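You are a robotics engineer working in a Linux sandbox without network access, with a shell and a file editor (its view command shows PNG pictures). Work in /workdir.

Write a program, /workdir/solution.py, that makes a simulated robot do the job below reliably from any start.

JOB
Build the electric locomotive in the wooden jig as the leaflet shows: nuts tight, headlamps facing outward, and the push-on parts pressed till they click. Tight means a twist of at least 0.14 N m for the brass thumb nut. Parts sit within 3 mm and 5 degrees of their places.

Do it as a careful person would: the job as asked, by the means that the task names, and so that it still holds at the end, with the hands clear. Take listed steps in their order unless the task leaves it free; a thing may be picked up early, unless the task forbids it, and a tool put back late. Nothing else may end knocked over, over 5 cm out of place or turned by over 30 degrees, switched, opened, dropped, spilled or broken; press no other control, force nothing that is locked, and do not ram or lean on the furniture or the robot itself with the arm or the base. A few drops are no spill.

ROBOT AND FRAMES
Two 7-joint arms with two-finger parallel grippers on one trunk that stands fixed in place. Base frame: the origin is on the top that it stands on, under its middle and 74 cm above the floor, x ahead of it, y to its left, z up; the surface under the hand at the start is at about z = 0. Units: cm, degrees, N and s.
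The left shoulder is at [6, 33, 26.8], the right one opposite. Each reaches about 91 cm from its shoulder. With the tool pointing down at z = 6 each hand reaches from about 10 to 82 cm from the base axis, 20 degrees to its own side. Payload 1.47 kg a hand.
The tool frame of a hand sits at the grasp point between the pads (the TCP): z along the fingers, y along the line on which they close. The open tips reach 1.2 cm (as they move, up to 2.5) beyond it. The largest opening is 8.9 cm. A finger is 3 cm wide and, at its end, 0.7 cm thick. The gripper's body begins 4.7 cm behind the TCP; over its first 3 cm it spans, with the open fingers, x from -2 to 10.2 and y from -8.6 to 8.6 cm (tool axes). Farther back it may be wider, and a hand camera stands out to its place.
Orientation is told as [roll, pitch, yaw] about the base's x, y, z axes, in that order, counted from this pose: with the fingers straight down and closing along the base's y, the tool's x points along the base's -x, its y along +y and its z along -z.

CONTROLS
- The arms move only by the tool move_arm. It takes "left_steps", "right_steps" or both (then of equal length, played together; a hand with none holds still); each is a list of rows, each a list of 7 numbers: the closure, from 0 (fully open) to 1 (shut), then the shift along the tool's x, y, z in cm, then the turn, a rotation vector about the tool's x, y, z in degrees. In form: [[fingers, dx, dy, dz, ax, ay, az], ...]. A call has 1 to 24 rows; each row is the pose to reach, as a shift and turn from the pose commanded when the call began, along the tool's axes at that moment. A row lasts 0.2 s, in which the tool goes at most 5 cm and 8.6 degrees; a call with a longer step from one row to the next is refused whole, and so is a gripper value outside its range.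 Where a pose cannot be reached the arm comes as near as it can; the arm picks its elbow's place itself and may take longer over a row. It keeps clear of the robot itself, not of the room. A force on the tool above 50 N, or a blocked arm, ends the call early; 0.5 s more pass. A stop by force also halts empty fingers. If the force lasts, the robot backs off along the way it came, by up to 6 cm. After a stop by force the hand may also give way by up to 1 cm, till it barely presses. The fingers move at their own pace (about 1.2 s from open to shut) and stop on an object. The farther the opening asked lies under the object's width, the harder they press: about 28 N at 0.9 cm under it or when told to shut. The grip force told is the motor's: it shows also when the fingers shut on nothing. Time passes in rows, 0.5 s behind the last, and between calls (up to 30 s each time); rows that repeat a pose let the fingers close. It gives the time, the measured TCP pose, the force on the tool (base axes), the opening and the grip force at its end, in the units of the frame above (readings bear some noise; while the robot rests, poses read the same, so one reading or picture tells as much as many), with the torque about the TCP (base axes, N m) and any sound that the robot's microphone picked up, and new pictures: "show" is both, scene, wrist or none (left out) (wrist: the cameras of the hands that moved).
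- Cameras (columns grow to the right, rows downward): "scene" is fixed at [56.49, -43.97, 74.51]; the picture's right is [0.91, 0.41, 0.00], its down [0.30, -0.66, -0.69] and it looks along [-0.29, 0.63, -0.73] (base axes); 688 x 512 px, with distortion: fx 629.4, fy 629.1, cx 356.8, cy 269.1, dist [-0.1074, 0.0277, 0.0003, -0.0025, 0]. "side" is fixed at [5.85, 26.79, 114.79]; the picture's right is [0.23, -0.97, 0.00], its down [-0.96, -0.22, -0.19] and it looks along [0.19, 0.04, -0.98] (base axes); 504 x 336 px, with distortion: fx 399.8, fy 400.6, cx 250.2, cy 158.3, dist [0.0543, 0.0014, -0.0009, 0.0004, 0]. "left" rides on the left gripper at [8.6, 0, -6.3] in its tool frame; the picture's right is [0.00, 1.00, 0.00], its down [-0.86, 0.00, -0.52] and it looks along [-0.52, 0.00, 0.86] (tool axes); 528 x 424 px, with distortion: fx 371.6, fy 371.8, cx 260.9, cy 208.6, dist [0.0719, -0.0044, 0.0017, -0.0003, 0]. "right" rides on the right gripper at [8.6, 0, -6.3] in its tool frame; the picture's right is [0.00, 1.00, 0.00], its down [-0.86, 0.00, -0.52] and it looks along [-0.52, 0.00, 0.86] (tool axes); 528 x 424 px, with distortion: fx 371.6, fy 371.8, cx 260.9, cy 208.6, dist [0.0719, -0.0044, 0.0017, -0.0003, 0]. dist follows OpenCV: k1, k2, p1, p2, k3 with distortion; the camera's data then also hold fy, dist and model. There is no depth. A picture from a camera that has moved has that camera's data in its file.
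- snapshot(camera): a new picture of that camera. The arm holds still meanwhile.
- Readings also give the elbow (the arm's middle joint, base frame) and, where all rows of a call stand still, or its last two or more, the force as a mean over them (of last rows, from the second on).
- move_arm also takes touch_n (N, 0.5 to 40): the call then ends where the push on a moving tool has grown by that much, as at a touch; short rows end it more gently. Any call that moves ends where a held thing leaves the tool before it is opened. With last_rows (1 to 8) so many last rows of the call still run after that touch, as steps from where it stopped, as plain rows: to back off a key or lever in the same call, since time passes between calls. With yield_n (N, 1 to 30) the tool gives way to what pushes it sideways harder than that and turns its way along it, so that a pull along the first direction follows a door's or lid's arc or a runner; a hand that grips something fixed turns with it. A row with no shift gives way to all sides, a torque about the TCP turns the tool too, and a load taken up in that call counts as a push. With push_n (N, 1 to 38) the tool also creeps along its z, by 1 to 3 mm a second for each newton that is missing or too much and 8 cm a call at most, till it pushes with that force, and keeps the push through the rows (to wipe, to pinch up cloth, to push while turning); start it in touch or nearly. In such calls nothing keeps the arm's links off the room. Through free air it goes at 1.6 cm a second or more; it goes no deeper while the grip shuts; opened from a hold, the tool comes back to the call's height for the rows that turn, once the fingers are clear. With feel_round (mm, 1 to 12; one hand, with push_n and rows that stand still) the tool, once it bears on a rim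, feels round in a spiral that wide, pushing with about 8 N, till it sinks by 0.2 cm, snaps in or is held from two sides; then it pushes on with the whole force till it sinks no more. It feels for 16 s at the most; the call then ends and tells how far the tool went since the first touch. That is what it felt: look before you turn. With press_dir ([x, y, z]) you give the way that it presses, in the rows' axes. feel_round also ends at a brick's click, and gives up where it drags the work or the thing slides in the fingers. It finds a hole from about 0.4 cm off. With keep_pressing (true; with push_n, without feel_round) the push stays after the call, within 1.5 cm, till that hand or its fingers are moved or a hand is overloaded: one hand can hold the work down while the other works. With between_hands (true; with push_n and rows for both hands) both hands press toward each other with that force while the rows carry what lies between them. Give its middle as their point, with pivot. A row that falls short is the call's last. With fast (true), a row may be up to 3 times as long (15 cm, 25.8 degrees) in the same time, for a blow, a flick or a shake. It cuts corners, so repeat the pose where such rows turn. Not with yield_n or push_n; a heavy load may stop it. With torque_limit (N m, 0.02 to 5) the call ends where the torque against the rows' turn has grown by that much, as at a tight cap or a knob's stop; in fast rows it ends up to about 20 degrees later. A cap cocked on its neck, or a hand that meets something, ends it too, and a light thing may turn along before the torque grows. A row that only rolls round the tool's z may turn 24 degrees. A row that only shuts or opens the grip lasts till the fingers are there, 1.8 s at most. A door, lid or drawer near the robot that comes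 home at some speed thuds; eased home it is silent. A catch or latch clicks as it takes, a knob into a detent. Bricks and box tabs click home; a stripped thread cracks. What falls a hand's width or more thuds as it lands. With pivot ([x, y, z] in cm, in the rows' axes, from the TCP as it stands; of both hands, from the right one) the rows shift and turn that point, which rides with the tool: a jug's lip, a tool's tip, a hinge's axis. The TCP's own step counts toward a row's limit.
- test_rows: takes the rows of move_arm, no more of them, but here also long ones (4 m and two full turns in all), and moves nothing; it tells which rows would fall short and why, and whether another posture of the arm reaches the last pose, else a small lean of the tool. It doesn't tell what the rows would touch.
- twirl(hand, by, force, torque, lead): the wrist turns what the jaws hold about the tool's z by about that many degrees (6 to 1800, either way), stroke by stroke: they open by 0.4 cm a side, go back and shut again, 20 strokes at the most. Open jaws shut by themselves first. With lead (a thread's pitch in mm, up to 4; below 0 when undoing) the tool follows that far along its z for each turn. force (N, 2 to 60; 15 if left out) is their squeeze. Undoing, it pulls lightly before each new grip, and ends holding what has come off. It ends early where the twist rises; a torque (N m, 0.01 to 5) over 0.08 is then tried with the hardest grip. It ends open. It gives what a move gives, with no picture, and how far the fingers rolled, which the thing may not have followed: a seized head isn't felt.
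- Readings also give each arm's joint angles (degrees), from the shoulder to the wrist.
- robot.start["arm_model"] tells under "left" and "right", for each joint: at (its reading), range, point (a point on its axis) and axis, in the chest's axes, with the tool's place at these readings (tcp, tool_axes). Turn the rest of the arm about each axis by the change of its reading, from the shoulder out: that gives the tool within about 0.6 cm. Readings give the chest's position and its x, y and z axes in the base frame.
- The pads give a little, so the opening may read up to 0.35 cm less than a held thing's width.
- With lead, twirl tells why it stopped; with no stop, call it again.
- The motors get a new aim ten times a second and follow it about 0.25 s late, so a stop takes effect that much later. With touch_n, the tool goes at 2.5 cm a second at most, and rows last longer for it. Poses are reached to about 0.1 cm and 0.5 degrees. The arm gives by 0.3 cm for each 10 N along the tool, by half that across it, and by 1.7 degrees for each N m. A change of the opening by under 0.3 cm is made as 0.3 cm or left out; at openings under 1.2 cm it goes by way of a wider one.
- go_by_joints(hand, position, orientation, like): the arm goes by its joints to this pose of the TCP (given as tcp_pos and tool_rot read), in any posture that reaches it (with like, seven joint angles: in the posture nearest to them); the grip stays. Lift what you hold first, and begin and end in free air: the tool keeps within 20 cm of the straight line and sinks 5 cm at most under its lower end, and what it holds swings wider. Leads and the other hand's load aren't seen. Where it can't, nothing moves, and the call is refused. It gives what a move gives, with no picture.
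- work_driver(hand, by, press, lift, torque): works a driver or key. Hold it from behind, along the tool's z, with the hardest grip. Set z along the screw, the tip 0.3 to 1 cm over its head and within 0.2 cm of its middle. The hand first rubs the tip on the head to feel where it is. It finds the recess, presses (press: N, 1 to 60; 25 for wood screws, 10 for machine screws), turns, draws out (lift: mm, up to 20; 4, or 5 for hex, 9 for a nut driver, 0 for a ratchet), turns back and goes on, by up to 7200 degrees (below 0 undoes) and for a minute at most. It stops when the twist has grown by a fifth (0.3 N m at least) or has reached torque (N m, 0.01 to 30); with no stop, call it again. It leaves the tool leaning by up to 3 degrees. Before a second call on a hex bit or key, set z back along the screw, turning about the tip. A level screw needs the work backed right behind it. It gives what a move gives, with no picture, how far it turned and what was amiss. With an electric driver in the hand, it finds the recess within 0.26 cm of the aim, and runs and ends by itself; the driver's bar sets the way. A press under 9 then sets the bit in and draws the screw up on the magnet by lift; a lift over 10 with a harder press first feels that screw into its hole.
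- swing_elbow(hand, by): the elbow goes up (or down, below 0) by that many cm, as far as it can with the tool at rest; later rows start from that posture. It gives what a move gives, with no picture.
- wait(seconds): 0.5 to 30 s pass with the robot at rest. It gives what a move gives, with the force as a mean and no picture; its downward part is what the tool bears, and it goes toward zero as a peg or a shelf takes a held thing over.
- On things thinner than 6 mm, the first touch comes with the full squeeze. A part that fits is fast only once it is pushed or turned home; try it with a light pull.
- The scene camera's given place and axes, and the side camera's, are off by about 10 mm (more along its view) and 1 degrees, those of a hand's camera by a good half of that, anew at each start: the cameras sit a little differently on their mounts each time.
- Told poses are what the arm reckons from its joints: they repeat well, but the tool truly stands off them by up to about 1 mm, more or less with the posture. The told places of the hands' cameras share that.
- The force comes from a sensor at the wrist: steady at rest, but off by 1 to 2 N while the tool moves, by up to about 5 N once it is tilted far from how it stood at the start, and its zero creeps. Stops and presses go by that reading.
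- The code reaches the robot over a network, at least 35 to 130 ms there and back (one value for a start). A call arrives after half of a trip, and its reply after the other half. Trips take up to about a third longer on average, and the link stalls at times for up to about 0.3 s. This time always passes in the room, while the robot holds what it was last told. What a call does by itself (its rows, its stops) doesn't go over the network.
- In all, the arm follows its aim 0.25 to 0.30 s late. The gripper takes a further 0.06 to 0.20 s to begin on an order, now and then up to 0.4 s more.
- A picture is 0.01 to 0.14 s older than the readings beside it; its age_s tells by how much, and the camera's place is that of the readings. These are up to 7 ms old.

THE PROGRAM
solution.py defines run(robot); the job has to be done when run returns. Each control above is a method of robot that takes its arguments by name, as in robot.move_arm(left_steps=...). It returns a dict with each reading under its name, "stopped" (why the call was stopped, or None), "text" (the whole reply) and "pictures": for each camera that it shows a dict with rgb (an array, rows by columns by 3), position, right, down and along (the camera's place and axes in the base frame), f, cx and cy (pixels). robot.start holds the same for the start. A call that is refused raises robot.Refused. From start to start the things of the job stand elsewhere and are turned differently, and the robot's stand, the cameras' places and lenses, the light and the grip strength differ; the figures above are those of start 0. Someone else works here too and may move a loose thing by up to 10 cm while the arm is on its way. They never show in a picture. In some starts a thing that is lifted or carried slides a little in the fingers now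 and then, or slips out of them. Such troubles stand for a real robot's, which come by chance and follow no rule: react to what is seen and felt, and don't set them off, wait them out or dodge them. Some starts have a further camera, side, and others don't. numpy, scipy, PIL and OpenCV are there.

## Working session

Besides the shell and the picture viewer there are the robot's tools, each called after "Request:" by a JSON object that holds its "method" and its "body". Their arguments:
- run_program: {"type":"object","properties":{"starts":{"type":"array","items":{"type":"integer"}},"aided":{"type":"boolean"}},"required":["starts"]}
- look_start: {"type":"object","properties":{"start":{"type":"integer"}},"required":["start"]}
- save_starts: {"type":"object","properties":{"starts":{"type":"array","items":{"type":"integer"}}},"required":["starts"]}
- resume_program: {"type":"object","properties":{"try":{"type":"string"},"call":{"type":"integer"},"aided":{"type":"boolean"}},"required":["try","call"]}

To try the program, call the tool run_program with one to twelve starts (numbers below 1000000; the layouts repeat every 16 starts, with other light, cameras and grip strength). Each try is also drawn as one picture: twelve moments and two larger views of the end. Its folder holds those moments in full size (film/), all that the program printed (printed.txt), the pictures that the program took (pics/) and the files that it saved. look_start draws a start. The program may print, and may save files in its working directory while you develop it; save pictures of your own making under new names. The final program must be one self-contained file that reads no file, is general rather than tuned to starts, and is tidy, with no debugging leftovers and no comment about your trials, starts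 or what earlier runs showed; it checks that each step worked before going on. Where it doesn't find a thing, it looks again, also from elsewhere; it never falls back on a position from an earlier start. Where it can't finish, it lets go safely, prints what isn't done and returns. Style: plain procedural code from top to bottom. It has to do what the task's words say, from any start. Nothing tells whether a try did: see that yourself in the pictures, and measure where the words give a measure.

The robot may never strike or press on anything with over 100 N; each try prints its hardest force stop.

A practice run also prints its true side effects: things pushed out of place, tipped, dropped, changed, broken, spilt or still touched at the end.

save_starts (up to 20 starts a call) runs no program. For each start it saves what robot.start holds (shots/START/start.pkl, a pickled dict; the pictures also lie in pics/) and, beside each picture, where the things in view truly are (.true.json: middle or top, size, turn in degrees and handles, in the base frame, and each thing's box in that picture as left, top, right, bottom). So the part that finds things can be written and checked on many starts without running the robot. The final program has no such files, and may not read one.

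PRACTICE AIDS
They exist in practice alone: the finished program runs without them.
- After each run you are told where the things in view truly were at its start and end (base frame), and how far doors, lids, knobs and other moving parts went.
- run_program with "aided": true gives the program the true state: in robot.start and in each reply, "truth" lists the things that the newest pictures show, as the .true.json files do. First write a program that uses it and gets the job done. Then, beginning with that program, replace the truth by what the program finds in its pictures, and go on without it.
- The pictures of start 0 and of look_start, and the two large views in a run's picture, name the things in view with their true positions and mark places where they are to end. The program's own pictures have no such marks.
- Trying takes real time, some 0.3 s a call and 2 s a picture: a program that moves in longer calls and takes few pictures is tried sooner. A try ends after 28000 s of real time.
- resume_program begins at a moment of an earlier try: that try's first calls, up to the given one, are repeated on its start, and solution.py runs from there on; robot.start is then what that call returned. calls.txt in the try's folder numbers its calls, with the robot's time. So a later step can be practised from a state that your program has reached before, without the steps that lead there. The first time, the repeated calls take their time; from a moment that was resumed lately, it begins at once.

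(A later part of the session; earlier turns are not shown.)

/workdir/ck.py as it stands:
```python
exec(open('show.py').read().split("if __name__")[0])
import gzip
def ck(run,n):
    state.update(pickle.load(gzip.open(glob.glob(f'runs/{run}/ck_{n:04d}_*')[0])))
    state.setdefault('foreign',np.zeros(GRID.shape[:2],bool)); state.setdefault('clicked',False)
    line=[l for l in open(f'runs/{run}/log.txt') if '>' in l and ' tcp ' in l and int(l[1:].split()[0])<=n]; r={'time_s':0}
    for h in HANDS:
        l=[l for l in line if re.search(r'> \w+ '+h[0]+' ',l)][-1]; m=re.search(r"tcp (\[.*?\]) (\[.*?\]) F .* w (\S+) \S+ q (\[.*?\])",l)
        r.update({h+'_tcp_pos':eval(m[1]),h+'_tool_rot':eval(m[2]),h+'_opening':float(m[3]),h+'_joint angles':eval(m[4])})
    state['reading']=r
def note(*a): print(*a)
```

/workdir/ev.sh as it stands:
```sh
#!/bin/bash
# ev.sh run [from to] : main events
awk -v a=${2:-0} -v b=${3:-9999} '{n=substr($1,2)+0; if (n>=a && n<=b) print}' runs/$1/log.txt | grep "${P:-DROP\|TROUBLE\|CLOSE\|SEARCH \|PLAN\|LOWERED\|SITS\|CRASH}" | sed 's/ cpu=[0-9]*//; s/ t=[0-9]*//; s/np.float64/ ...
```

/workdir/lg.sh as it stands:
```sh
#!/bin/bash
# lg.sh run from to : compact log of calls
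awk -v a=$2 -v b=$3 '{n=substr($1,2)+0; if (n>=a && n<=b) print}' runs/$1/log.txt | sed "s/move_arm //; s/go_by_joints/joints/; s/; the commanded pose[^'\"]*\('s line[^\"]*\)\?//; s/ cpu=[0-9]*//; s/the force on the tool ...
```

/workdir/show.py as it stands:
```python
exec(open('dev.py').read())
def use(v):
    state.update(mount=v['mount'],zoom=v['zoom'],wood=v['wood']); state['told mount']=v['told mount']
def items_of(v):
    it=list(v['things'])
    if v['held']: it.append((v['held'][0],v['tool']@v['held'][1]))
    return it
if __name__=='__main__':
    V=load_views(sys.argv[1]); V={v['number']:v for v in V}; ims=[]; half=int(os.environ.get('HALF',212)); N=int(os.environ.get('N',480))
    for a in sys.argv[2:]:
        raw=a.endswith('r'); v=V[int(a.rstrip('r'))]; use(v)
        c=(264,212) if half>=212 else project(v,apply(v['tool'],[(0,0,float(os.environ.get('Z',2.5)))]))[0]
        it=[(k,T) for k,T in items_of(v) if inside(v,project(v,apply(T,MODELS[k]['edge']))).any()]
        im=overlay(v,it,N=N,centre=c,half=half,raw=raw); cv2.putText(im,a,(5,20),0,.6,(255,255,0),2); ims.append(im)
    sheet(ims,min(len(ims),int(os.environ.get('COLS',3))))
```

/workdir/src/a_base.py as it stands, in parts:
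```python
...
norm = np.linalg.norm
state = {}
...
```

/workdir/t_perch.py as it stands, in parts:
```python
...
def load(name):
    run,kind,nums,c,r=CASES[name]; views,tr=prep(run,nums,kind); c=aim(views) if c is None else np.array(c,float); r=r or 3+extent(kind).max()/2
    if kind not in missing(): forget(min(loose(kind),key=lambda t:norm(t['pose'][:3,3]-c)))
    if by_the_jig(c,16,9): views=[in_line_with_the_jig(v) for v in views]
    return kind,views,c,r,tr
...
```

```bash
cd /workdir && cat src/i_find.py
```

```text
# ---------------------------------------------------------------- finding the parts

KIT = dict(chassis=1, wheelset=2, motor=1, footplate=1, disc=2, nut=2, board=1, speaker=1, cab=1, bonnet=2,
           coupling=2, roof=1, pantograph=1, lamp=2)
ROUND = ("disc", "nut", "speaker")
ONE_WAY = ("bonnet", "coupling", "lamp")
UPRIGHT, ON_A_SIDE, ON_AN_END = [(0, 0, 0)], [(90, 0, 0), (-90, 0, 0)], [(0, 90, 0), (0, -90, 0)]
ON_THE_TABLE = (1, 1, 0.03, 0.1, 0.1, 15)


def resting(kind, turn):
    """The pose of a part that is turned over and lies on the table with its middle at the origin."""
    T = pose(turn=turn)
    return flat(*-middle(kind, T)[:2], -apply(T, np.vstack(MODELS[kind]["corners"]))[:, 2].min()) @ T


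def as_laid_out(kind):
    return UPRIGHT + ON_A_SIDE * (kind == "lamp")


def attitude(kind, poses):
    """The way up in a part's own axes, folded as far as the part is symmetric."""
    x, y, z = np.moveaxis(poses[..., 2, :3], -1, 0)
    if kind == "wheelset":
        return np.stack([0 * x, np.abs(y), np.hypot(x, z)], -1)
    if kind in ROUND:
        return np.stack([np.hypot(x, y), 0 * y, np.abs(z) if kind == "disc" else z], -1)
    return np.stack([x, y, z] if kind in ONE_WAY else [np.abs(x), np.abs(y), z], -1)


@cache
def any_way_up(kind):
    """The turns at which a part can come to rest after a fall, each with its middle as low as it gets."""
    corners, found = np.vstack(MODELS[kind]["corners"]) - MODELS[kind]["centre"], list(as_laid_out(kind))
    for turn in ON_AN_END + ON_A_SIDE + [(180, 0, 0)]:
        first = 3 if turn[0] < 180 else 14

        def tipped(lean):
            return Rotation.from_rotvec([*lean, 0], degrees=True) * Rotation.from_rotvec(turn, degrees=True)
        lean = minimize(lambda lean: -tipped(lean).apply(corners)[:, 2].min(), (0, 0), method="Nelder-Mead",
                        options=dict(initial_simplex=[(0, 0), (first, 0), (0, first)], xatol=0.1)).x
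        rest = tuple(tipped(lean).as_rotvec(degrees=True))
        if all(norm(attitude(kind, pose(turn=rest)) - attitude(kind, pose(turn=known))) > 0.3 for known in found):
            found.append(rest)
    return found


def likenesses(kind, T):
    """All poses in which a part looks as it does in the given one."""
    period = 15 if kind in ROUND else 360 if kind in ONE_WAY else 180
    return np.array([T @ flat(0, 0, 0, yaw) for yaw in range(0, 360, period)])


def placements(places, yaws, rest):
    poses = np.repeat([[flat(0, 0, 0, yaw) @ rest for yaw in yaws]], len(places), 0)
    poses[:, :, :2, 3] += np.array(places)[:, None, :2]
    return poses.reshape(-1, 4, 4)


def likeness(kind, poses, views, most):
    """For each pose: the share of a part's surface that shows its paint, less the share that shows the bare table."""
    model = MODELS[kind]
    area = np.cumsum(model["area"] * (model["facing"] @ poses[:20, 2, :3].T > -0.5).any(1))
    i = np.searchsorted(area, (np.arange(most) + 0.5) / most * area[-1])
    points = carried(poses, model["skin"][i])
    total, weight, possible = 0, 1e-9, 0
    for view in views:
        found = colours(view)
        rays = unit(np.einsum("na,nab->nb", camera(view)[:3, 3] - points.mean(1), poses[:, :3, :3]))
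        facing = np.clip(rays @ model["facing"][i].T, 0, None)
        shown, pixels = lookup(view, points)
        shown &= ~view["covered"][pixels]
        total += (facing * shown * (fits(found[pixels], model["limits"][i]) * 1.0 - view["bare"][pixels])).sum(1)
        weight += (facing * shown).sum(1)
        possible += facing.sum(1)
    return total / (0.75 * weight + 0.25 * possible)


def climb(kind, T, views, steps, most):
    """Shifts and turns a part on the table, in ever smaller steps, to where the colours agree best."""
    for step in steps:
        turn = np.degrees(2 * step / extent(kind).max())
        for _ in range(5):
            here = middle(kind, T) * [1, 1, 0]
            places = here + apply(flat(0, 0, 0, yaw_of(T)), lattice([0, -step, step], [0, -step, step], [0]))
            poses = placements(places, [0] if kind in ROUND and T[2, 2] > 0.9 else [0, -turn, turn], pose(-here) @ T)
            merits = likeness(kind, poses, views, most)
            T = poses[merits.argmax()]
            if merits.argmax() == 0:
                break
    return T, merits.max()


def pixels_per_cm(view, point):
    return focal(view)[0] / norm(point - camera(view)[:3, 3])


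def standing_free(kind, T, views):
    """The share of a band round a part's outline that shows the table or other known things."""
    free = []
    for view in views:
        scale = pixels_per_cm(view, T[:3, 3])
        distance = cv2.distanceTransform(1 - silhouette(view, [(kind, T)]), cv2.DIST_L2, 3)
        free += [(view["bare"] | view["covered"])[(distance > 3.5 + 0.1 * scale) & (distance < 4.5 + 0.5 * scale)]]
    return np.concatenate(free + [[0]]).mean()


def fitted(kind, T, views, spread, blockers=()):
    """A rough pose fitted to the edges, how well they match and how well the colours agree."""
    scale = max(pixels_per_cm(view, T[:3, 3]) for view in views)
    change, match = refine([(kind, T)], views, spread, 1.2 + scale * np.array([0.2, 0.1, 0.04, 0.03]), blockers, 350)
    return change @ T, match, max(0, likeness(kind, (change @ T)[None], views, 300)[0])


def judged(kind, T, views):
    """A guess at a part on the table, fitted and given a merit."""
    T, match, colour = fitted(kind, T, views, ON_THE_TABLE)
    return dict(kind=kind, pose=T, merit=match * colour * (0.3 + 0.7 * standing_free(kind, T, views)))


def best_views(views, points):
    """The three views that show most of some points, from near and from above."""
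    merits = []
    for view in views:
        colours(view)
        shown, pixels = lookup(view, points)
        ray = camera(view)[:3, 3] - points.mean(0)
        merits.append(np.mean(shown & ~view["covered"][pixels]) ** 2 * ray[2] / norm(ray) ** 2)
    return [views[k] for k in np.argsort(merits)[:-4:-1] if merits[k] > 0.45 * max(merits)]


def cover(views, solids):
    """Marks the pixels that known things account for."""
    for view in views:
        colours(view)
        shown = [(kind, T) for kind, T in solids if inside(view, project(view, apply(T, MODELS[kind]["edge"]))).any()]
        view["covered"] = view["fingers"] | (cv2.dilate(silhouette(view, shown), np.ones((7, 7), np.uint8)) > 0)


def patches(views, where):
    """Groups of cells at which something stands that no known thing accounts for."""
    points = np.c_[GRID[where], np.full(where.sum(), 0.9)]
    seen, bare = tally(views, points)
    solid = np.zeros(where.shape, np.uint8)
    solid[where] = (bare == 0) & (seen > tally(views, points, "covered")[1])
    solid = cv2.morphologyEx(solid, cv2.MORPH_OPEN, np.ones((2, 2), np.uint8), anchor=(0, 0))
    count, labels = cv2.connectedComponents(cv2.dilate(solid, np.ones((3, 3), np.uint8)))
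    cells_, labels = GRID[solid > 0], labels[solid > 0]
    return [np.insert(cells_[labels == k], 2, 0.9, 1) for k in range(1, count) if (labels == k).sum() * CELL ** 2 > 0.6]


def likely_poses(kind, rest, places, views):
    """The few ways in which a part at rest near some places would agree best with the colours there."""
    upright, length = rest[2, 2] > 0.9, extent(kind).max()
    period = 360 if kind in ONE_WAY or not upright else 1 if kind in ROUND else 180
    yaws = np.arange(0, period, 7.5 if length > 8 else 15)
    poses = placements(places, yaws, rest)
    merits = likeness(kind, poses, views, 50).reshape(len(places), -1)
    best = merits.max(0)
    peaks = (best >= np.roll(best, 1)) & (best >= np.roll(best, -1)) & (best > max(0.2, best.max() - 0.25))
    chosen = []
    for k in np.argsort(-best):
        if peaks[k] and all(abs(wrap(yaws[k] - yaws[j], period)) > 35 for j in chosen):
            chosen.append(k)
    steps = np.array([2, 1, 0.5]) * (0.12 + 0.02 * length)
    return [climb(kind, poses[merits[:, k].argmax() * len(yaws) + k], views, steps, int(80 + 16 * length))
            for k in chosen[:4]]


def guesses(patch, views, kinds, turns):
    """What a patch could be: each kind of part that suits its size and colours, in its likeliest poses."""
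    views, found = best_views(views, patch), []
    centre, sides, _ = cv2.minAreaRect(np.float32(patch[:, :2]))
    places = np.vstack([centre, thinned(patch[:, :2], 10), (thinned(patch[:, :2], 9) + centre) / 2])
    for kind in kinds if views else []:
        for turn in turns(kind):
            rest = resting(kind, turn)
            size = np.abs(rest[:3, :3]) @ extent(kind)
            room_for_it = 2.2 * np.prod(size[:2] + 0.5 * size[2] + 1)
            if max(sides) + CELL > 0.55 * size[:2].max() and len(patch) * CELL ** 2 < room_for_it:
                found += [(kind, T, colour * (0.3 + 0.7 * standing_free(kind, T, views)))
                          for T, colour in likely_poses(kind, rest, places, views) if colour > 0.35]
    found = [judged(kind, T, views) for kind, T, merit in found if merit > max(0.3, 0.7 * max(f[2] for f in found))]
    return [dict(guess, merit=guess["merit"] * (1 if guess["pose"][2, 2] > 0.9 or guess["kind"] == "lamp" else 0.85)) for guess in found]


def overlap(a, b):
    reach = min(extent(a["kind"]).min(), extent(b["kind"]).min()) / 4
    return any(depths(MODELS[p["kind"]], apply(inv(p["pose"]) @ q["pose"], thinned(MODELS[q["kind"]]["skin"], 200))).min() < -0.2
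               or norm(middle(p["kind"], p["pose"]) - middle(q["kind"], q["pose"])) < 4 * reach for p, q in ((a, b), (b, a)))


def missing():
    return [kind for kind, count in KIT.items() if sum(thing["kind"] == kind for thing in state["things"]) < count]


def surroundings(*but):
    return solids_of(on_the_table(*but)) + [("leaflet", state["leaflet"])]


def recognise(views, where, turns):
    """Adds the missing parts that the views show to the known things, the plainest first."""
    tried = {}
    for floor in (0.3, 0.2, 0.12):
        cover(views, surroundings())
        found = []
        for patch in patches(views, where) if missing() else []:
            key = (len(patch), *patch.mean(0).round(1))
            if key not in tried:
                tried[key] = guesses(patch, views, missing(), turns)
            found += tried[key]
        for guess in sorted(found, key=lambda guess: -guess["merit"]):
            if guess["merit"] > floor and guess["kind"] in missing() and not any(overlap(guess, t) for t in state["things"]):
                state["things"].append(guess)


def find_jig(views):
    """Finds the jig by the tint of its wood. None if it is not in sight."""
    for view in views:
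        view["beech"] = fits(colours(view), np.array(PAINTS["beech"]))
    seen, beech = tally(views, FLOOR + 1.2 * UP, "beech")
    share = cv2.blur(np.float32(beech / np.maximum(seen, 1)), (5, 5))
    patch = FLOOR[largest_patch((share > 0.5) & (FLOOR[..., 0] > 8))]
    if len(patch) < 100:
        return None
    views = best_views(views, patch)
    poses = placements(np.vstack([patch.mean(0), thinned(patch, 60)]), range(0, 180, 6), np.eye(4))
    T = climb("jig", poses[likeness("jig", poses, views, 100).argmax()], views, (1, 0.5, 0.25), 400)[0]
    change, match = refine([("jig", T)], views, ON_THE_TABLE, (6, 4, 2.5, 1.5))
    return dict(kind="jig", pose=change @ T, seat=np.eye(4)) if match > 0.15 else None


def find_leaflet(views, far, left):
    """Finds the stand by its paper, then fits its foot to where the bare table ends."""
    poses = placements(lattice(far - np.array([19, 21, 23]), np.arange(-60, left - 19, 2.0), [0]), [0], np.eye(4))
    T = poses[likeness("leaflet", poses, views, 200).argmax()]
    bare = tally(views, FLOOR)[1] > 0
    band = lattice(np.arange(-3.25, 12, 0.5), np.arange(-24.25, 24.5, 0.5), [0])
    outside = np.where((band[:, 0] < -0.3) | (np.abs(band[:, 1]) > 21.3), 1, -1)
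    for step in (2, 1, 1, 0.5, 0.5, 0.25):
        poses = np.array([T @ flat(x, y, 0, 2 * turn) for x, y, turn in lattice(*[(0, -step, step)] * 3)])
        T = poses[((bare[cells(carried(poses, band), 2 * CELL)] - 0.5) @ outside).argmax()]
    return T
```

```bash
cd /workdir && W=180 ./ev.sh 024_start27 600 700; W=170 ./lg.sh 024_start27 640 660 | grep -v " > " | head -12; echo; W=210 ./lg.sh 024_start25 172 201 | grep -v "shift\|view"
```

```text
[603] LOWERED coupling left [-0.03 0.01 0.11 -0.12 -0 -0.07]
[609] SITS_WELL coupling 0.74 [-0.03 -0 0.03 0.01 -0.01 -0.42]
[609] PLAN coupling right 0.8 True [29.34 21.02 -0] [31.94 12.82 4.55] w 1.2 tilt 0 up 1.0
[636] LOWERED coupling right [-0.14 -0.23 0.1 -0.38 0.98 -0.93]
[642] SITS_WELL coupling 0.73 [-0.04 -0.03 0.03 0.13 0 1.34]
[642] TROUBLE the roof cannot be reached
[657] CLOSE roof False 0.34 rest [45.86 -73.52 -0.06] up [0 -0 1.] truth []
[657] SEARCH [45.8 -73.1 0] ['roof'] 0.42
[677] CLOSE roof False 0.34 rest [45.86 -73.64 0] up [-0 -0 1.] truth []
[687] CLOSE roof False 0.28 rest [45.77 -76.6 -0.07] up [-0 -0 1.] truth []
[697] CLOSE roof False 0.17 rest [43.93 -64.2 2.9] up [-0 1. -0] truth []
[697] SEARCH [32. 2.1 -0] ['roof'] 0.42
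[642 t=1394] view 102 right inspect F [0,0.1,1.1]
[642 t=1394] shift right 0.64 [-0.01 -0.03 0.57]
[642 t=1394] sight_assembly footplate 0.73 [-0.01 -0.01 -0. -0. -0. -0.11]
[642 t=1394] SITS_WELL coupling 0.73 [-0.04 -0.03 0.03 0.13 0. 1.34]
[642 t=1394] TROUBLE the roof cannot be reached
[651 t=1420] view 103 right views_round F [0.1,-0.3,1.3]
[654 t=1424] view 104 right views_round F [0,-0.1,1.1]
[657 t=1429] view 105 right views_round F [0.1,-0.2,1.3]
[657 t=1429] CLOSE roof False 0.34 rest [ 45.86 -73.52 -0.06] up [ 0. -0. 1.] truth []
[657 t=1429] SEARCH [ 45.8 -73.1 0. ] ['roof'] 0.42

[172 t=290] > l (2,[1,0,0,0,0,0,0]) tcp [17.67,64.15,3.19] [-0.1,0.2,-89.7] F [0.3,0.1,0.9]  w 3.89 28.1  
[174 t=291] took wheelset 0.83 [-0.03 0.02 -0. ] [ 0.03 0. -0.14] w 3.89
[175 t=292] > l (2,[1,0.01,-0,-2,0,0,-0]) tcp [17.69,64.1,5.1] [-0.1,0.2,-89.7] F [0.5,0.5,0.1]  w 3.89 26.9  
[176 t=294] > l (2,[1,0.02,-0.01,-6.9,0,0,-0]) tcp [17.68,64.18,12.12] [-0.1,0.2,-89.7] F [0.9,0.2,0.1]  w 3.89 27.4  
[177 t=296] > joints l tcp [35.07,48.24,13.51] [-0.1,0.1,-89.7] F [0.1,0.6,-0.1]  w 3.89 27.6  
[179 t=297] grip wheelset 0.84 [ 0. 0. -0.] [0.04 0.06 0.03] w 3.89
[179 t=297] sight_assembly chassis 0.84 [ 0.01 -0. 0. -0. -0. -0.04]
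[180 t=299] > l (2,[1,-0.01,-3,0.01,-0,0,0]) tcp [32.03,48.19,13.51] [0,0.1,-89.7] F [0.7,0.4,-0.1]  w 3.89 27.7  
[181 t=302] > l (9,[1,0.01,0.03,4.39,0,0,0]) {'touch_n': 3} tcp [32.07,48.25,9.12] [-0.1,0.2,-89.7] F [0.6,0.2,0.1]  w 3.89 26.9  
[183 t=303] grip wheelset 0.82 [ 0.01 0. -0. ] [0.07 0.15 0.06] w 3.89
[183 t=303] sight_assembly chassis 0.78 [ 0. -0. 0. -0. 0. -0.07]
[184 t=305] > l (2,[1,-0.05,-0.01,0.3,0,0.42,0.24]) {'touch_n': 3} tcp [32.07,48.09,8.82] [-0.1,0.7,-90.2] F [0,0,0.2]  w 3.89 27.2  
[184 t=305] home [32.06 48.2 5.37] -89.9
[185 t=308] > l (13,[1,0.03,-0,1.88,-0,-0,0]) {'touch_n': 2.5} tcp [32.08,48.27,6.96] [0.1,0.8,-90.1] F [0.4,1.2,0.3]  w 3.89 27.8  
[186 t=310] > l (13,[1,-0.1,-0.03,1.89,0,-0,-0]) {'touch_n': 2.5} tcp [32.11,48.29,6.78] [0.1,0.8,-90.2] F [0.2,0.8,0.4]  w 3.89 27.8  ["stopped in row 4: TOUCH"]
[187 t=312] > l (6,[1,0,0,0,0,0,0]) {'push_n': 4,'yield_n': 1} tcp [32.09,48.26,5.93] [0.1,0.8,-90.2] F [0.5,0.3,0.1]  w 3.89 27.7  
[188 t=314] > l (6,[1,0,0,0,0,0,0]) {'push_n': 4,'yield_n': 1} tcp [32.09,48.27,5.86] [0.2,0.9,-90.2] F [1.2,0.5,2.7]  w 3.89 28  
[189 t=321] > l (8,[1,0,0,0,0,0,0]) {'push_n': 8,'feel_round': 3} tcp [31.89,48.36,5.78] [1.1,1.1,-90.2] F [1.2,0.1,0.8]  w 3.89 27.9  ['stopped in row 8: it sank and bears again,or is held from two sides',[-0.
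[190 t=323] > l (6,[1,0,0,0,0,0,0]) {'push_n': 4,'yield_n': 1} tcp [31.9,48.37,5.78] [1.1,1.1,-90.2] F [0,-0.3,3.3]  w 3.89 28  
[191 t=325] > l (6,[1,0,0,0,0,0,0]) {'push_n': 1,'yield_n': 1} tcp [31.89,48.36,5.78] [1.1,1.1,-90.2] F [1.2,0.5,0.2]  w 3.89 27.7  
[192 t=326] > l (1,[1,0.01,0.01,-0.5,-0,-0,-0]) tcp [31.89,48.34,6.24] [1.1,1.1,-90.2] F [1.1,0.2,-0.7]  w 3.89 27.9  
[193 t=327] > l (2,[1,-0.14,0.17,0,1.21,-0.58,-0.26]) {'touch_n': 3} tcp [32.06,48.26,6.21] [0.1,0.6,-89.7] F [0.1,1,0.2]  w 3.89 28.2  ["stopped in row 2: TOUCH"]
[194 t=329] > l (8,[1,-0.07,-0,1.14,0,-0,0]) {'touch_n': 2.5} tcp [32.07,48.26,5.81] [0.1,0.6,-89.7] F [0,0.5,0.7]  w 3.89 27.7  ["stopped in row 5: TOUCH"]
[195 t=331] > l (6,[1,0,0,0,0,0,0]) {'push_n': 4,'yield_n': 1} tcp [32.07,48.26,5.8] [0.2,0.6,-89.7] F [-1,-0.3,5.8]  w 3.89 28  
[196 t=338] > l (8,[1,0,0,0,0,0,0]) {'push_n': 8,'feel_round': 5} tcp [31.9,48.3,5.76] [1.2,1.1,-90.5] F [1.5,0.6,0.6]  w 3.89 28.3  ['stopped in row 8: it sank and bears again,or is held from two sides',[-0.19
[197 t=340] > l (6,[1,0,0,0,0,0,0]) {'push_n': 4,'yield_n': 1} tcp [31.91,48.31,5.76] [1.1,1.1,-90.5] F [0.1,-0.1,3.4]  w 3.89 28  
[198 t=341] > l (6,[1,0,0,0,0,0,0]) {'push_n': 1,'yield_n': 1} tcp [31.91,48.31,5.76] [1.2,1.1,-90.5] F [0.3,0.5,0.5]  w 3.89 27.7  
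[199 t=342] > l (1,[1,0.01,0.01,-0.5,0,-0,-0]) tcp [31.88,48.3,6.3] [1.2,1.1,-90.5] F [0.5,0.3,0]  w 3.89 27.8  
[200 t=343] > l (2,[1,-0.1,0.18,0,1.31,-0.58,-0.56]) {'touch_n': 3} tcp [32.04,48.26,6.31] [-0.2,0.5,-89.9] F [-0.7,2.2,-0.4]  w 3.89 28.1  
[200 t=343] TROUBLE the wheelset does not go into its seat
[200 t=343] LOWERED wheelset left [ 0.07 -0.02 0.94 0.09 -0.02 -0.04]
[201 t=344] > l (3,[1,0,0,0,0,0,0]) tcp [32.04,48.26,6.31] [-0.1,0.6,-89.9] F [-0.3,2.3,-0.2]  w 3.89 27.9  
```

```bash
cd /workdir && HALF=212 N=420 COLS=3 python show.py 024_start29 15 15r 14
```

```text
(no output)
```

View /workdir/v/a.png

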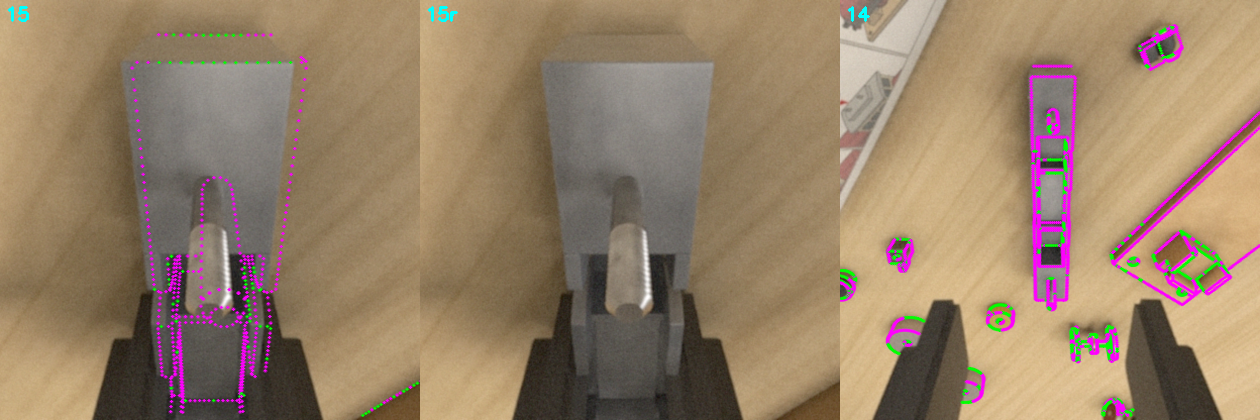

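```bash
cd /workdir && grep -h SURVEY runs/024*/log.txt | sed 's/np.float64//g' | cut -c1-190; grep "MAP\|CLOSE roof" runs/024_start27/log.txt | sed 's/np.float64//g; s/array//g' | cut -c1-200 | head -12; cat > t1.py <<'EOF'
exec(open('dev.py').read()); exec(open('ck.py').read().split("\n",1)[1])
n=int(sorted(glob.glob('runs/024_start27/ck_*'))[0].split('ck_')[1][:4]); ck('024_start27',n)
print([(t['kind'],round(t.get('merit',0),2),t['pose'][:2,3].round(0).tolist()) for t in state['things']])
EOF
python t1.py; HALF=212 N=420 COLS=3 python show.py 024_start27 0 4 103
```

```text
[40 t=54 cpu=41] SURVEY missing [] least [('wheelset', (0.5)), ('bonnet', (0.49)), ('pantograph', (0.36))] walls ((73.125), (66.125)) MB 314
[46 t=60 cpu=45] SURVEY missing [] least [('wheelset', (0.51)), ('lamp', (0.47)), ('wheelset', (0.35))] walls ((73.625), (103.625)) MB 348
[46 t=65 cpu=52] SURVEY missing [] least [('board', (0.26)), ('nut', (0.25)), ('wheelset', (0.18))] walls ((69.125), (81.625)) MB 354
[40 t=52 cpu=44] SURVEY missing [] least [('wheelset', (0.34)), ('pantograph', (0.32)), ('board', (0.31))] walls ((73.125), (66.625)) MB 312
[43 t=57 cpu=41] SURVEY missing [] least [('wheelset', (0.4)), ('pantograph', (0.39)), ('wheelset', (0.34))] walls ((73.625), (76.625)) MB 329
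[42 t=56 cpu=49] SURVEY missing [] least [('wheelset', (0.38)), ('coupling', (0.36)), ('pantograph', (0.31))] walls ((74.125), (61.125)) MB 311
[43 t=56 cpu=47] SURVEY missing [] least [('pantograph', (0.42)), ('coupling', (0.4)), ('wheelset', (0.38))] walls ((73.625), (71.625)) MB 339
[40 t=54 cpu=44] SURVEY missing [] least [('board', (0.52)), ('wheelset', (0.47)), ('pantograph', (0.45))] walls ((73.625), (61.125)) MB 315
[657 t=1429 cpu=279] CLOSE roof False 0.34 rest [ 45.86 -73.52  -0.06] up [ 0. -0.  1.] truth []
[677 t=1491 cpu=326] CLOSE roof False 0.34 rest [ 45.86 -73.64   0.  ] up [-0. -0.  1.] truth []
[677 t=1491 cpu=326] MAP gone [] new [] missing ['roof'] clutter 5103
[687 t=1535 cpu=461] CLOSE roof False 0.28 rest [ 45.77 -76.6   -0.07] up [-0. -0.  1.] truth []
[697 t=1578 cpu=497] CLOSE roof False 0.17 rest [ 43.93 -64.2    2.9 ] up [-0.  1. -0.] truth []
[709 t=1628 cpu=508] MAP gone [] new [] missing ['roof'] clutter 0
[762 t=1746 cpu=580] CLOSE roof True 0.44 rest [ 51.33 -25.59  -0.14] up [ 0. -0.  1.] truth []
[762 t=1746 cpu=580] MAP gone [] new [('roof', (0.44), ([ 51.3, -25.6,  -0.1]), ([ 0., -0.,  1.]))] missing [] clutter 27236
[891 t=2009 cpu=642] MAP gone [] new [('lamp', (0.56), ([ 62.3, -35. ,   0.6]), ([-0., -1.,  0.]))] missing [] clutter 758
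[('jig', 0, [32.0, 2.0]), ('bonnet', np.float64(0.72), [28.0, -15.0]), ('coupling', np.float64(0.71), [29.0, 21.0]), ('footplate', np.float64(0.66), [18.0, -22.0]), ('nut', np.float64(0.64), [47.0, 21.0]), ('chassis', np.float64(0.59), [21.0, 16.0]), ('lamp', np.float64(0.57), [53.0, -43.0]), ('lamp', np.float64(0.55), [39.0, -34.0]), ('bonnet', np.float64(0.52), [30.0, -41.0]), ('disc', np.float64(0.52), [42.0, 42.0]), ('coupling', np.float64(0.51), [47.0, 31.0]), ('disc', np.float64(0.5), [32.0, 41.0]), ('wheelset', np.float64(0.48), [26.0, 29.0]), ('roof', np.float64(0.47), [46.0, -73.0]), ('speaker', np.float64(0.46), [41.0, 2.0]), ('cab', np.float64(0.45), [44.0, -16.0]), ('motor', np.float64(0.39), [16.0, 40.0]), ('nut', np.float64(0.36), [47.0, -2.0]), ('wheelset', np.float64(0.34), [35.0, 16.0]), ('pantograph', np.float64(0.32), [26.0, -5.0]), ('board', np.float64(0.31), [41.0, 9.0])]
```

View /workdir/v/a.png

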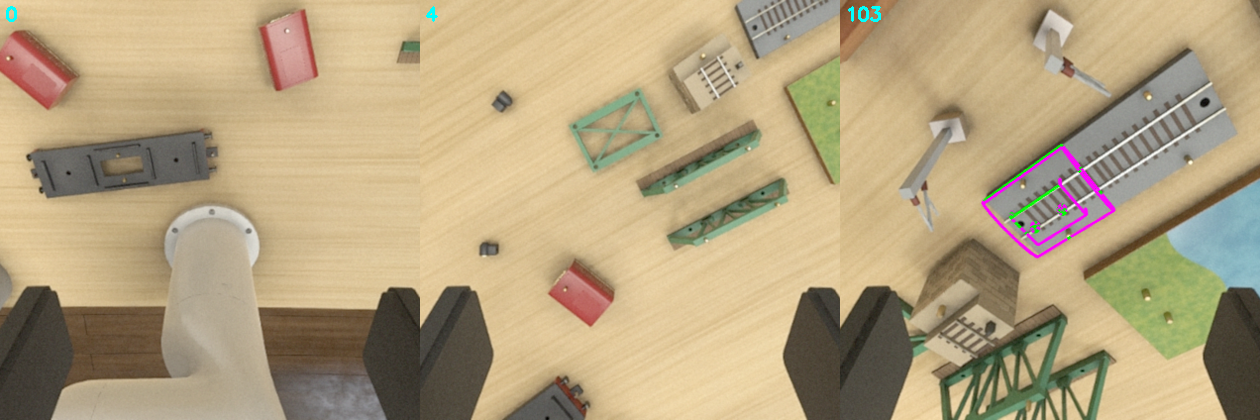

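```bash
cd /workdir && W=100 ./lg.sh 024_start27 745 775 | grep -v " > "; cat > t1.py <<'EOF'
exec(open('dev.py').read()); exec(open('ck.py').read().split("\n",1)[1]); 
import collections
M=collections.defaultdict(list)
for r in sorted(glob.glob('runs/02[24]_*')):
    n=int(sorted(glob.glob(r+'/ck_*'))[0].split('ck_')[1][:4]); st=pickle.load(gzip.open(sorted(glob.glob(r+'/ck_*'))[0]))
    J=st['things'][0]['pose']
    for t in st['things'][1:]: M[t['kind']].append((round(float(t['merit']),2), int(norm((t['pose']-J)[:2,3]))))
for k,v in M.items(): print(k, sorted(a for a,b in v)[:6], np.median([a for a,b in v]), 'far', sorted(b for a,b in v)[-3:])
EOF
python t1.py; HALF=212 N=400 COLS=4 python show.py 024_start27 1 2 3 130r
```

```text
[747 t=1705] view 131 left tour F [-0.2,-0.4,0.3]
[752 t=1730] view 132 right views_round F [-0.3,-0.2,1.6]
[757 t=1738] view 133 right views_round F [-0.4,-0.1,1.5]
[762 t=1746] view 134 right views_round F [-0.4,0,1.5]
[762 t=1746] CLOSE roof True 0.44 rest [ 51.33 -25.59 -0.14] up [ 0. -0. 1.] truth []
[762 t=1746] MAP gone [] new [('roof',np.float64(0.44),array([ 51.3,-25.6, -0.1]),array([ 0.,-0., 1.
[762 t=1746] PLAN roof right 0 True [ 51.33 -25.59 -0.14] [31.98 2.18 10.26] w 2.8 tilt 0 up 1
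[766 t=1770] view 135 right pick_up F [-0.4,0.1,1.3]
[766 t=1770] relocate roof True 0.76 [ 0.02 0.01 -0.01 0.01 0.03 0.25]
[772 t=1780] view 136 right take F [-0.5,-0.1,1.8]
[772 t=1780] took roof 0.66 [ 0. 0.08 -0. ] [0. 0.03 0.16] w 2.8
coupling [0.33, 0.36, 0.4, 0.41, 0.5, 0.51] 0.68 far [33, 36, 36]
cab [0.45, 0.45, 0.48, 0.49, 0.51, 0.55] 0.615 far [37, 38, 38]
bonnet [0.49, 0.5, 0.52, 0.52, 0.52, 0.55] 0.645 far [46, 46, 46]
chassis [0.54, 0.57, 0.59, 0.59, 0.59, 0.6] 0.61 far [22, 36, 36]
lamp [0.44, 0.47, 0.48, 0.5, 0.51, 0.51] 0.545 far [49, 49, 50]
motor [0.26, 0.39, 0.42, 0.44, 0.46, 0.46] 0.505 far [41, 45, 45]
roof [0.47, 0.57, 0.58, 0.6, 0.61, 0.61] 0.65 far [45, 45, 76]
nut [0.25, 0.36, 0.38, 0.39, 0.48, 0.5] 0.635 far [42, 43, 43]
footplate [0.39, 0.47, 0.52, 0.53, 0.57, 0.6] 0.61 far [20, 28, 28]
pantograph [0.31, 0.32, 0.33, 0.36, 0.39, 0.42] 0.445 far [40, 49, 49]
speaker [0.38, 0.46, 0.46, 0.5, 0.51, 0.51] 0.565 far [33, 33, 33]
wheelset [0.18, 0.26, 0.32, 0.34, 0.34, 0.34] 0.44 far [28, 28, 28]
disc [0.26, 0.33, 0.4, 0.41, 0.42, 0.42] 0.57 far [41, 47, 47]
board [0.26, 0.31, 0.32, 0.37, 0.47, 0.5] 0.535 far [30, 37, 37]
```

View /workdir/v/a.png

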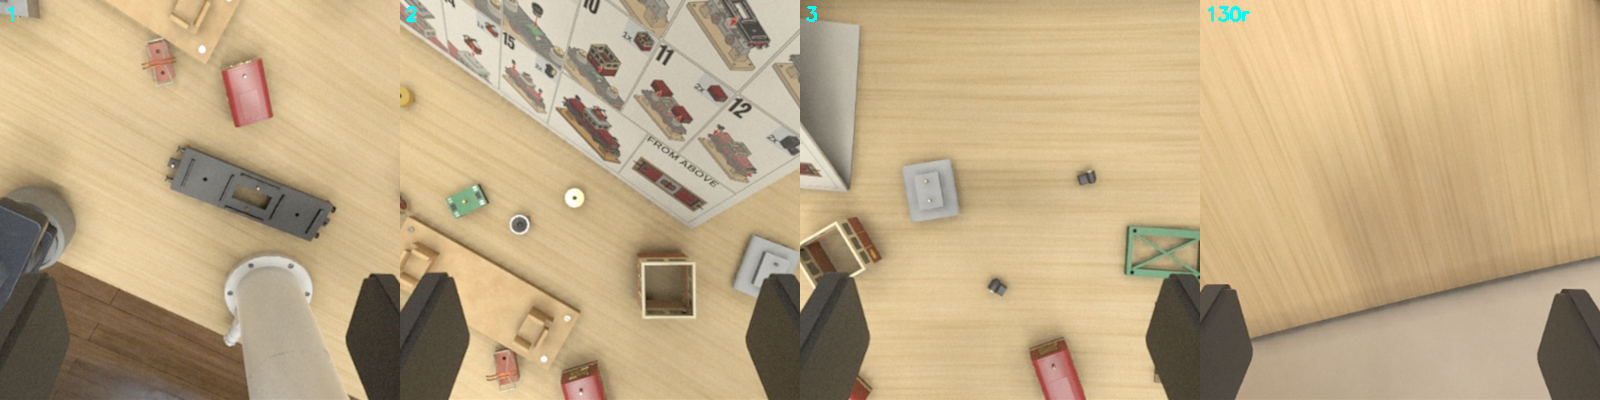

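```bash
cd /workdir && ls *.py | tr '\n' ' '; cat src/d_fit.py
```

```text
build.py cam.py ck.py closes.py dev.py e1.py ed.py endpics.py fitdim.py lib0.py rect.py sh2.py show.py solution.py t.py t1.py t2.py t_cases.py t_lost.py t_mock.py t_perch.py t_plan.py t_rec.py t_self.py t_stat.py t_turn.py x_a.py x_b.py x_c.py x_drop.py x_res.py x_survey.py 
# ---------------------------------------------------------------- fitting models to pictures

def told_pose(picture):
    T = pose(picture["position"])
    T[:3, :3] = Rotation.from_matrix(np.array([picture[k] for k in ("right", "down", "along")]).T).as_matrix()
    return T


def make_view(hand, picture, opening):
    return dict(hand=hand, rgb=np.ascontiguousarray(picture["rgb"], np.uint8), opening=opening,
                tool=told_pose(picture) @ inv(state["told mount"][hand]),
                focal=np.array([picture["f"], picture.get("fy", picture["f"])]),
                centre=np.array([picture["cx"], picture["cy"]]), dist=np.array(picture.get("dist", np.zeros(5)), float))


def focal(view):
    return view["focal"] * state["zoom"][view["hand"]]


def camera(view):
    return view["tool"] @ state["mount"][view["hand"]]


def project(view, points):
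    """Pixels of points in the base frame; those behind or far beside the camera land outside the picture."""
    q = apply(inv(camera(view)), points)
    x, y = (np.clip(q[..., k] / np.maximum(q[..., 2], 1e-3), -1.5, 1.5) for k in (0, 1))
    k1, k2, p1, p2, k3 = view["dist"]
    r = x * x + y * y
    stretch = 1 + r * (k1 + r * (k2 + r * k3))
    u = x * stretch + 2 * p1 * x * y + p2 * (r + 2 * x * x)
    v = y * stretch + 2 * p2 * x * y + p1 * (r + 2 * y * y)
    return np.stack([u, v], -1) * focal(view) + view["centre"]


def ground(view, pixels, height=0.0):
    """Where the rays through pixels meet a level plane."""
    lens = np.eye(3)
    lens[[0, 1], [0, 1]], lens[:2, 2] = focal(view), view["centre"]
    xy = cv2.undistortPoints(np.array(pixels, float).reshape(-1, 1, 2), lens, view["dist"]).reshape(-1, 2)
    C = camera(view)
    rays = np.c_[xy, np.ones(len(xy))] @ C[:3, :3].T
    return C[:3, 3] + rays * ((height - C[2, 3]) / np.minimum(rays[:, 2:], -1e-3))


def inside(view, pixels, margin=2):
    return ((pixels > margin) & (pixels < np.array(view["rgb"].shape[1::-1]) - 1 - margin)).all(-1)


def sample(image, pixels):
    grid = pixels.astype(np.float32).reshape(-1, pixels.shape[-2], 2)
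    found = cv2.remap(image, grid, None, cv2.INTER_LINEAR, borderMode=cv2.BORDER_REPLICATE)
    return found.reshape(pixels.shape[:-1] + image.shape[2:])


def tip_depth(opening):
    """How far the fingertips reach beyond the TCP."""
    return np.sqrt(5.5 ** 2 - (opening / 2 - 0.9) ** 2) - 3.0


def finger_poses(view):
    shift = (0, view["opening"] / 2, tip_depth(view["opening"]))
    return [view["tool"] @ flat(0, 0, 0, yaw) @ pose(shift) for yaw in (0, 180)]


def in_sight(view, points, blockers):
    """Which points in the base frame lie in the picture, behind neither the fingers nor other things."""
    eye = camera(view)[:3, 3]
    pixels = project(view, points)
    seen = inside(view, pixels, 4)
    if "screened" in view:
        seen[seen] = view["screened"][tuple(pixels[seen, ::-1].astype(int).T)] == 0
    for kind, T in list(blockers) + [("finger", F) for F in finger_poses(view)]:
        back = inv(T)
        seen[seen] = ~hidden(MODELS[kind], apply(back, points[seen]), apply(back, eye))
    return seen


def thinned(chosen, most):
    return chosen[np.linspace(0, len(chosen) - 1, most).astype(int)] if len(chosen) > most else chosen


def visible_edges(view, model, T, blockers=(), most=900):
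    eye = apply(inv(T), camera(view)[:3, 3])
    ray = unit(eye - model["edge"])
    a, b = (model["side_a"] * ray).sum(1), (model["side_b"] * ray).sum(1)
    facing = np.where(model["sharp"], (a > 0) | (b > 0), a * b < 0) & (np.abs((model["along"] * ray).sum(1)) < 0.96)
    chosen = thinned(np.flatnonzero(facing), most)
    chosen = chosen[in_sight(view, apply(T, model["edge"][chosen]), blockers)]
    return chosen[~hidden(model, model["edge"][chosen], eye, model["owner"][chosen])]


def contrast(view):
    """The picture as brightness and two strengthened colour differences."""
    if "contrast" not in view:
        mix = np.array([[0.4, 0.45, 0.15], [1.3, -1.3, 0], [0, 0.9, -0.9]], np.float32)
        image = cv2.transform(view["rgb"].astype(np.float32), mix)
        image[..., 1:] = cv2.GaussianBlur(image[..., 1:], (0, 0), 0.7)
        view["contrast"] = image
    return view["contrast"]


def edge_offsets(view, points, along, reach):
    """Searches across edges: the distance in pixels to the likeliest step, its strength and the way across."""
    pixels = project(view, points)
    tangent = unit(project(view, points + 0.02 * along) - pixels)
    across = np.c_[-tangent[:, 1], tangent[:, 0]]
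    steps = np.arange(-reach - 1.5, reach + 1.6, 0.5)
    line = pixels[:, None] + steps[:, None] * across[:, None]
    profile = sum(sample(contrast(view), line + side * tangent[:, None]) for side in (-1.2, 0, 1.2)) / 3
    slope = norm(profile[:, 3:] - profile[:, :-3], axis=2)
    before, peak, after = slope[:, :-2], slope[:, 1:-1], slope[:, 2:]
    spot = steps[2:-3] + 0.25 + 0.25 * (after - before) / np.maximum(2 * peak - before - after, 1e-3)
    strength = peak / (profile[:, 2:-3, 0] + 45)
    merit = np.where((peak >= before) & (peak > after), np.minimum(strength, 0.2) * np.exp(-(spot / reach) ** 2), 0)
    best = np.arange(len(points)), merit.argmax(1)
    found = merit[best] > 0
    return np.where(found, spot[best], reach), strength[best] * found, across


def pixel_rates(view, points, across, frame):
    """Pixels that points move across their edges for each cm and degree that they move in the axes of a frame."""
    C = camera(view)
    q = apply(inv(C), points)
    n = across * focal(view) / q[:, 2:]
    rate = np.c_[n, -(n * q[:, :2]).sum(1) / q[:, 2]] @ C[:3, :3].T @ frame[:3, :3]
    return np.c_[rate, np.radians(np.cross(apply(inv(frame), points), rate))]


def trust(strength):
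    return np.clip((strength - 0.03) / 0.07, 0, 1)


def solve_robustly(rates, offsets, weights, reach, stiffness, away):
    """The step that fits most edges, held by a spring towards where the estimate began."""
    step = np.zeros(rates.shape[1])
    for scale in (reach, reach / 2, reach / 3, reach / 4):
        w = weights / (1 + ((offsets - rates @ step) / max(scale, 0.35)) ** 2) ** 2
        information = rates.T @ (rates * w[:, None]) + stiffness
        step = np.linalg.solve(information, rates.T @ (w * offsets) - stiffness @ away)
    return step


def refine(solids, views, spread, reaches, blockers=(), most=900, axes=np.eye(4)):
    """Fits the edges of pairs of kind and pose to views, moving all of them as one.

    spread is how far they may shift and turn along the given axes, reaches how many pixels each round searches.
    Returns the change of pose and the share of the visible edges that the pictures show.
    """
    frame, change, away = axes.copy(), np.eye(4), np.zeros(6)
    frame[:3, 3] = np.mean([middle(kind, T) for kind, T in solids], 0)
    stiffness = np.diag(np.array(spread, float) ** -2)
    for turn, reach in enumerate(reaches):
        moved = [(kind, change @ T) for kind, T in solids]
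        if turn in (0, len(reaches) - 2):
            chosen = [(view, k, visible_edges(view, MODELS[kind], T, moved[:k] + moved[k + 1:] + list(blockers), most))
                      for view in views for k, (kind, T) in enumerate(moved)]
        rows = []
        for view, k, i in chosen:
            model, T = MODELS[moved[k][0]], moved[k][1]
            if len(i) > 5:
                points = apply(T, model["edge"][i])
                offsets, strength, across = edge_offsets(view, points, model["along"][i] @ T[:3, :3].T, reach)
                rows.append(np.c_[pixel_rates(view, points, across, frame), offsets, trust(strength),
                                  model["length"][i] / model["length"][i].mean()])
        if not rows:
            return change, 0.0
        rates, offsets, trusted, lengths = (np.vstack(rows)[:, k] for k in (slice(6), 6, 7, 8))
        step = solve_robustly(rates, offsets, trusted * lengths, reach, stiffness, away)
        away += step
        change = frame @ pose(step[:3], step[3:]) @ inv(frame) @ change
    leeway = 0.7 + 0.02 * norm(rates[:, :3], axis=1)
    return change, np.average(trusted * np.exp(-((offsets - rates @ step) / leeway) ** 2), weights=lengths)


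def calibrate(views, things, reaches):
    """Fits the cameras' mounts and focal lengths, together with the things' poses, to those things and the fingers."""
    count = 14 + 6 * (len(things) + len(views))
    spread = np.r_[np.tile([0.6, 0.6, 1.2, 0.6, 0.6, 0.6, 0.006], 2), np.tile([2, 2, 0.03, 0.05, 0.05, 10], len(things)),
                   np.tile([0.04, 0.04, 0.04, 0.06, 0.06, 0.06], len(views))]
    away = np.zeros(count)
    away[:14] = np.ravel([np.r_[gap(state["told mount"][h], state["mount"][h]), state["zoom"][h] - 1] for h in HANDS])
    for reach in reaches:
        rates, facts = [], []
        for v, view in enumerate(views, len(things)):
            seen = [(t, thing["kind"], thing["pose"]) for t, thing in enumerate(things)]
            for t, kind, T in seen + [(None, "finger", F) for F in finger_poses(view)]:
                model = MODELS[kind]
                i = visible_edges(view, model, T, most=1500 if kind == "jig" else 400)
                if len(i) < 10:
                    continue
                points = apply(T, model["edge"][i])
                offsets, strength, across = edge_offsets(view, points, model["along"][i] @ T[:3, :3].T, reach)
                block, first = np.zeros((len(i), count), np.float32), 7 * HANDS.index(view["hand"])
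                block[:, first:first + 6] = -pixel_rates(view, points, across, camera(view))
                block[:, first + 6] = ((project(view, points) - view["centre"]) * across).sum(1)
                if t is not None:
                    block[:, 14 + 6 * t:20 + 6 * t] = pixel_rates(view, points, across, pose(T[:3, 3]))
                    block[:, 14 + 6 * v:20 + 6 * v] = -pixel_rates(view, points, across, view["tool"])
                rates.append(block)
                facts.append(np.c_[offsets, trust(strength) * (0.1 if t is None else 1)])
        step = solve_robustly(np.vstack(rates), *np.vstack(facts).T, reach, np.diag(spread ** -2), away)
        away += step
        for hand, change in zip(HANDS, step[:14].reshape(2, 7)):
            state["mount"][hand] = state["mount"][hand] @ pose(change[:3], change[3:6])
            state["zoom"][hand] += change[6]
        changes = [pose(change[:3], change[3:]) for change in step[14:].reshape(-1, 6)]
        for thing, change in zip(things, changes):
            here = pose(thing["pose"][:3, 3])
            thing["pose"] = here @ change @ inv(here) @ thing["pose"]
        for view, change in zip(views, changes[len(things):]):
            view["tool"] = view["tool"] @ change
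```

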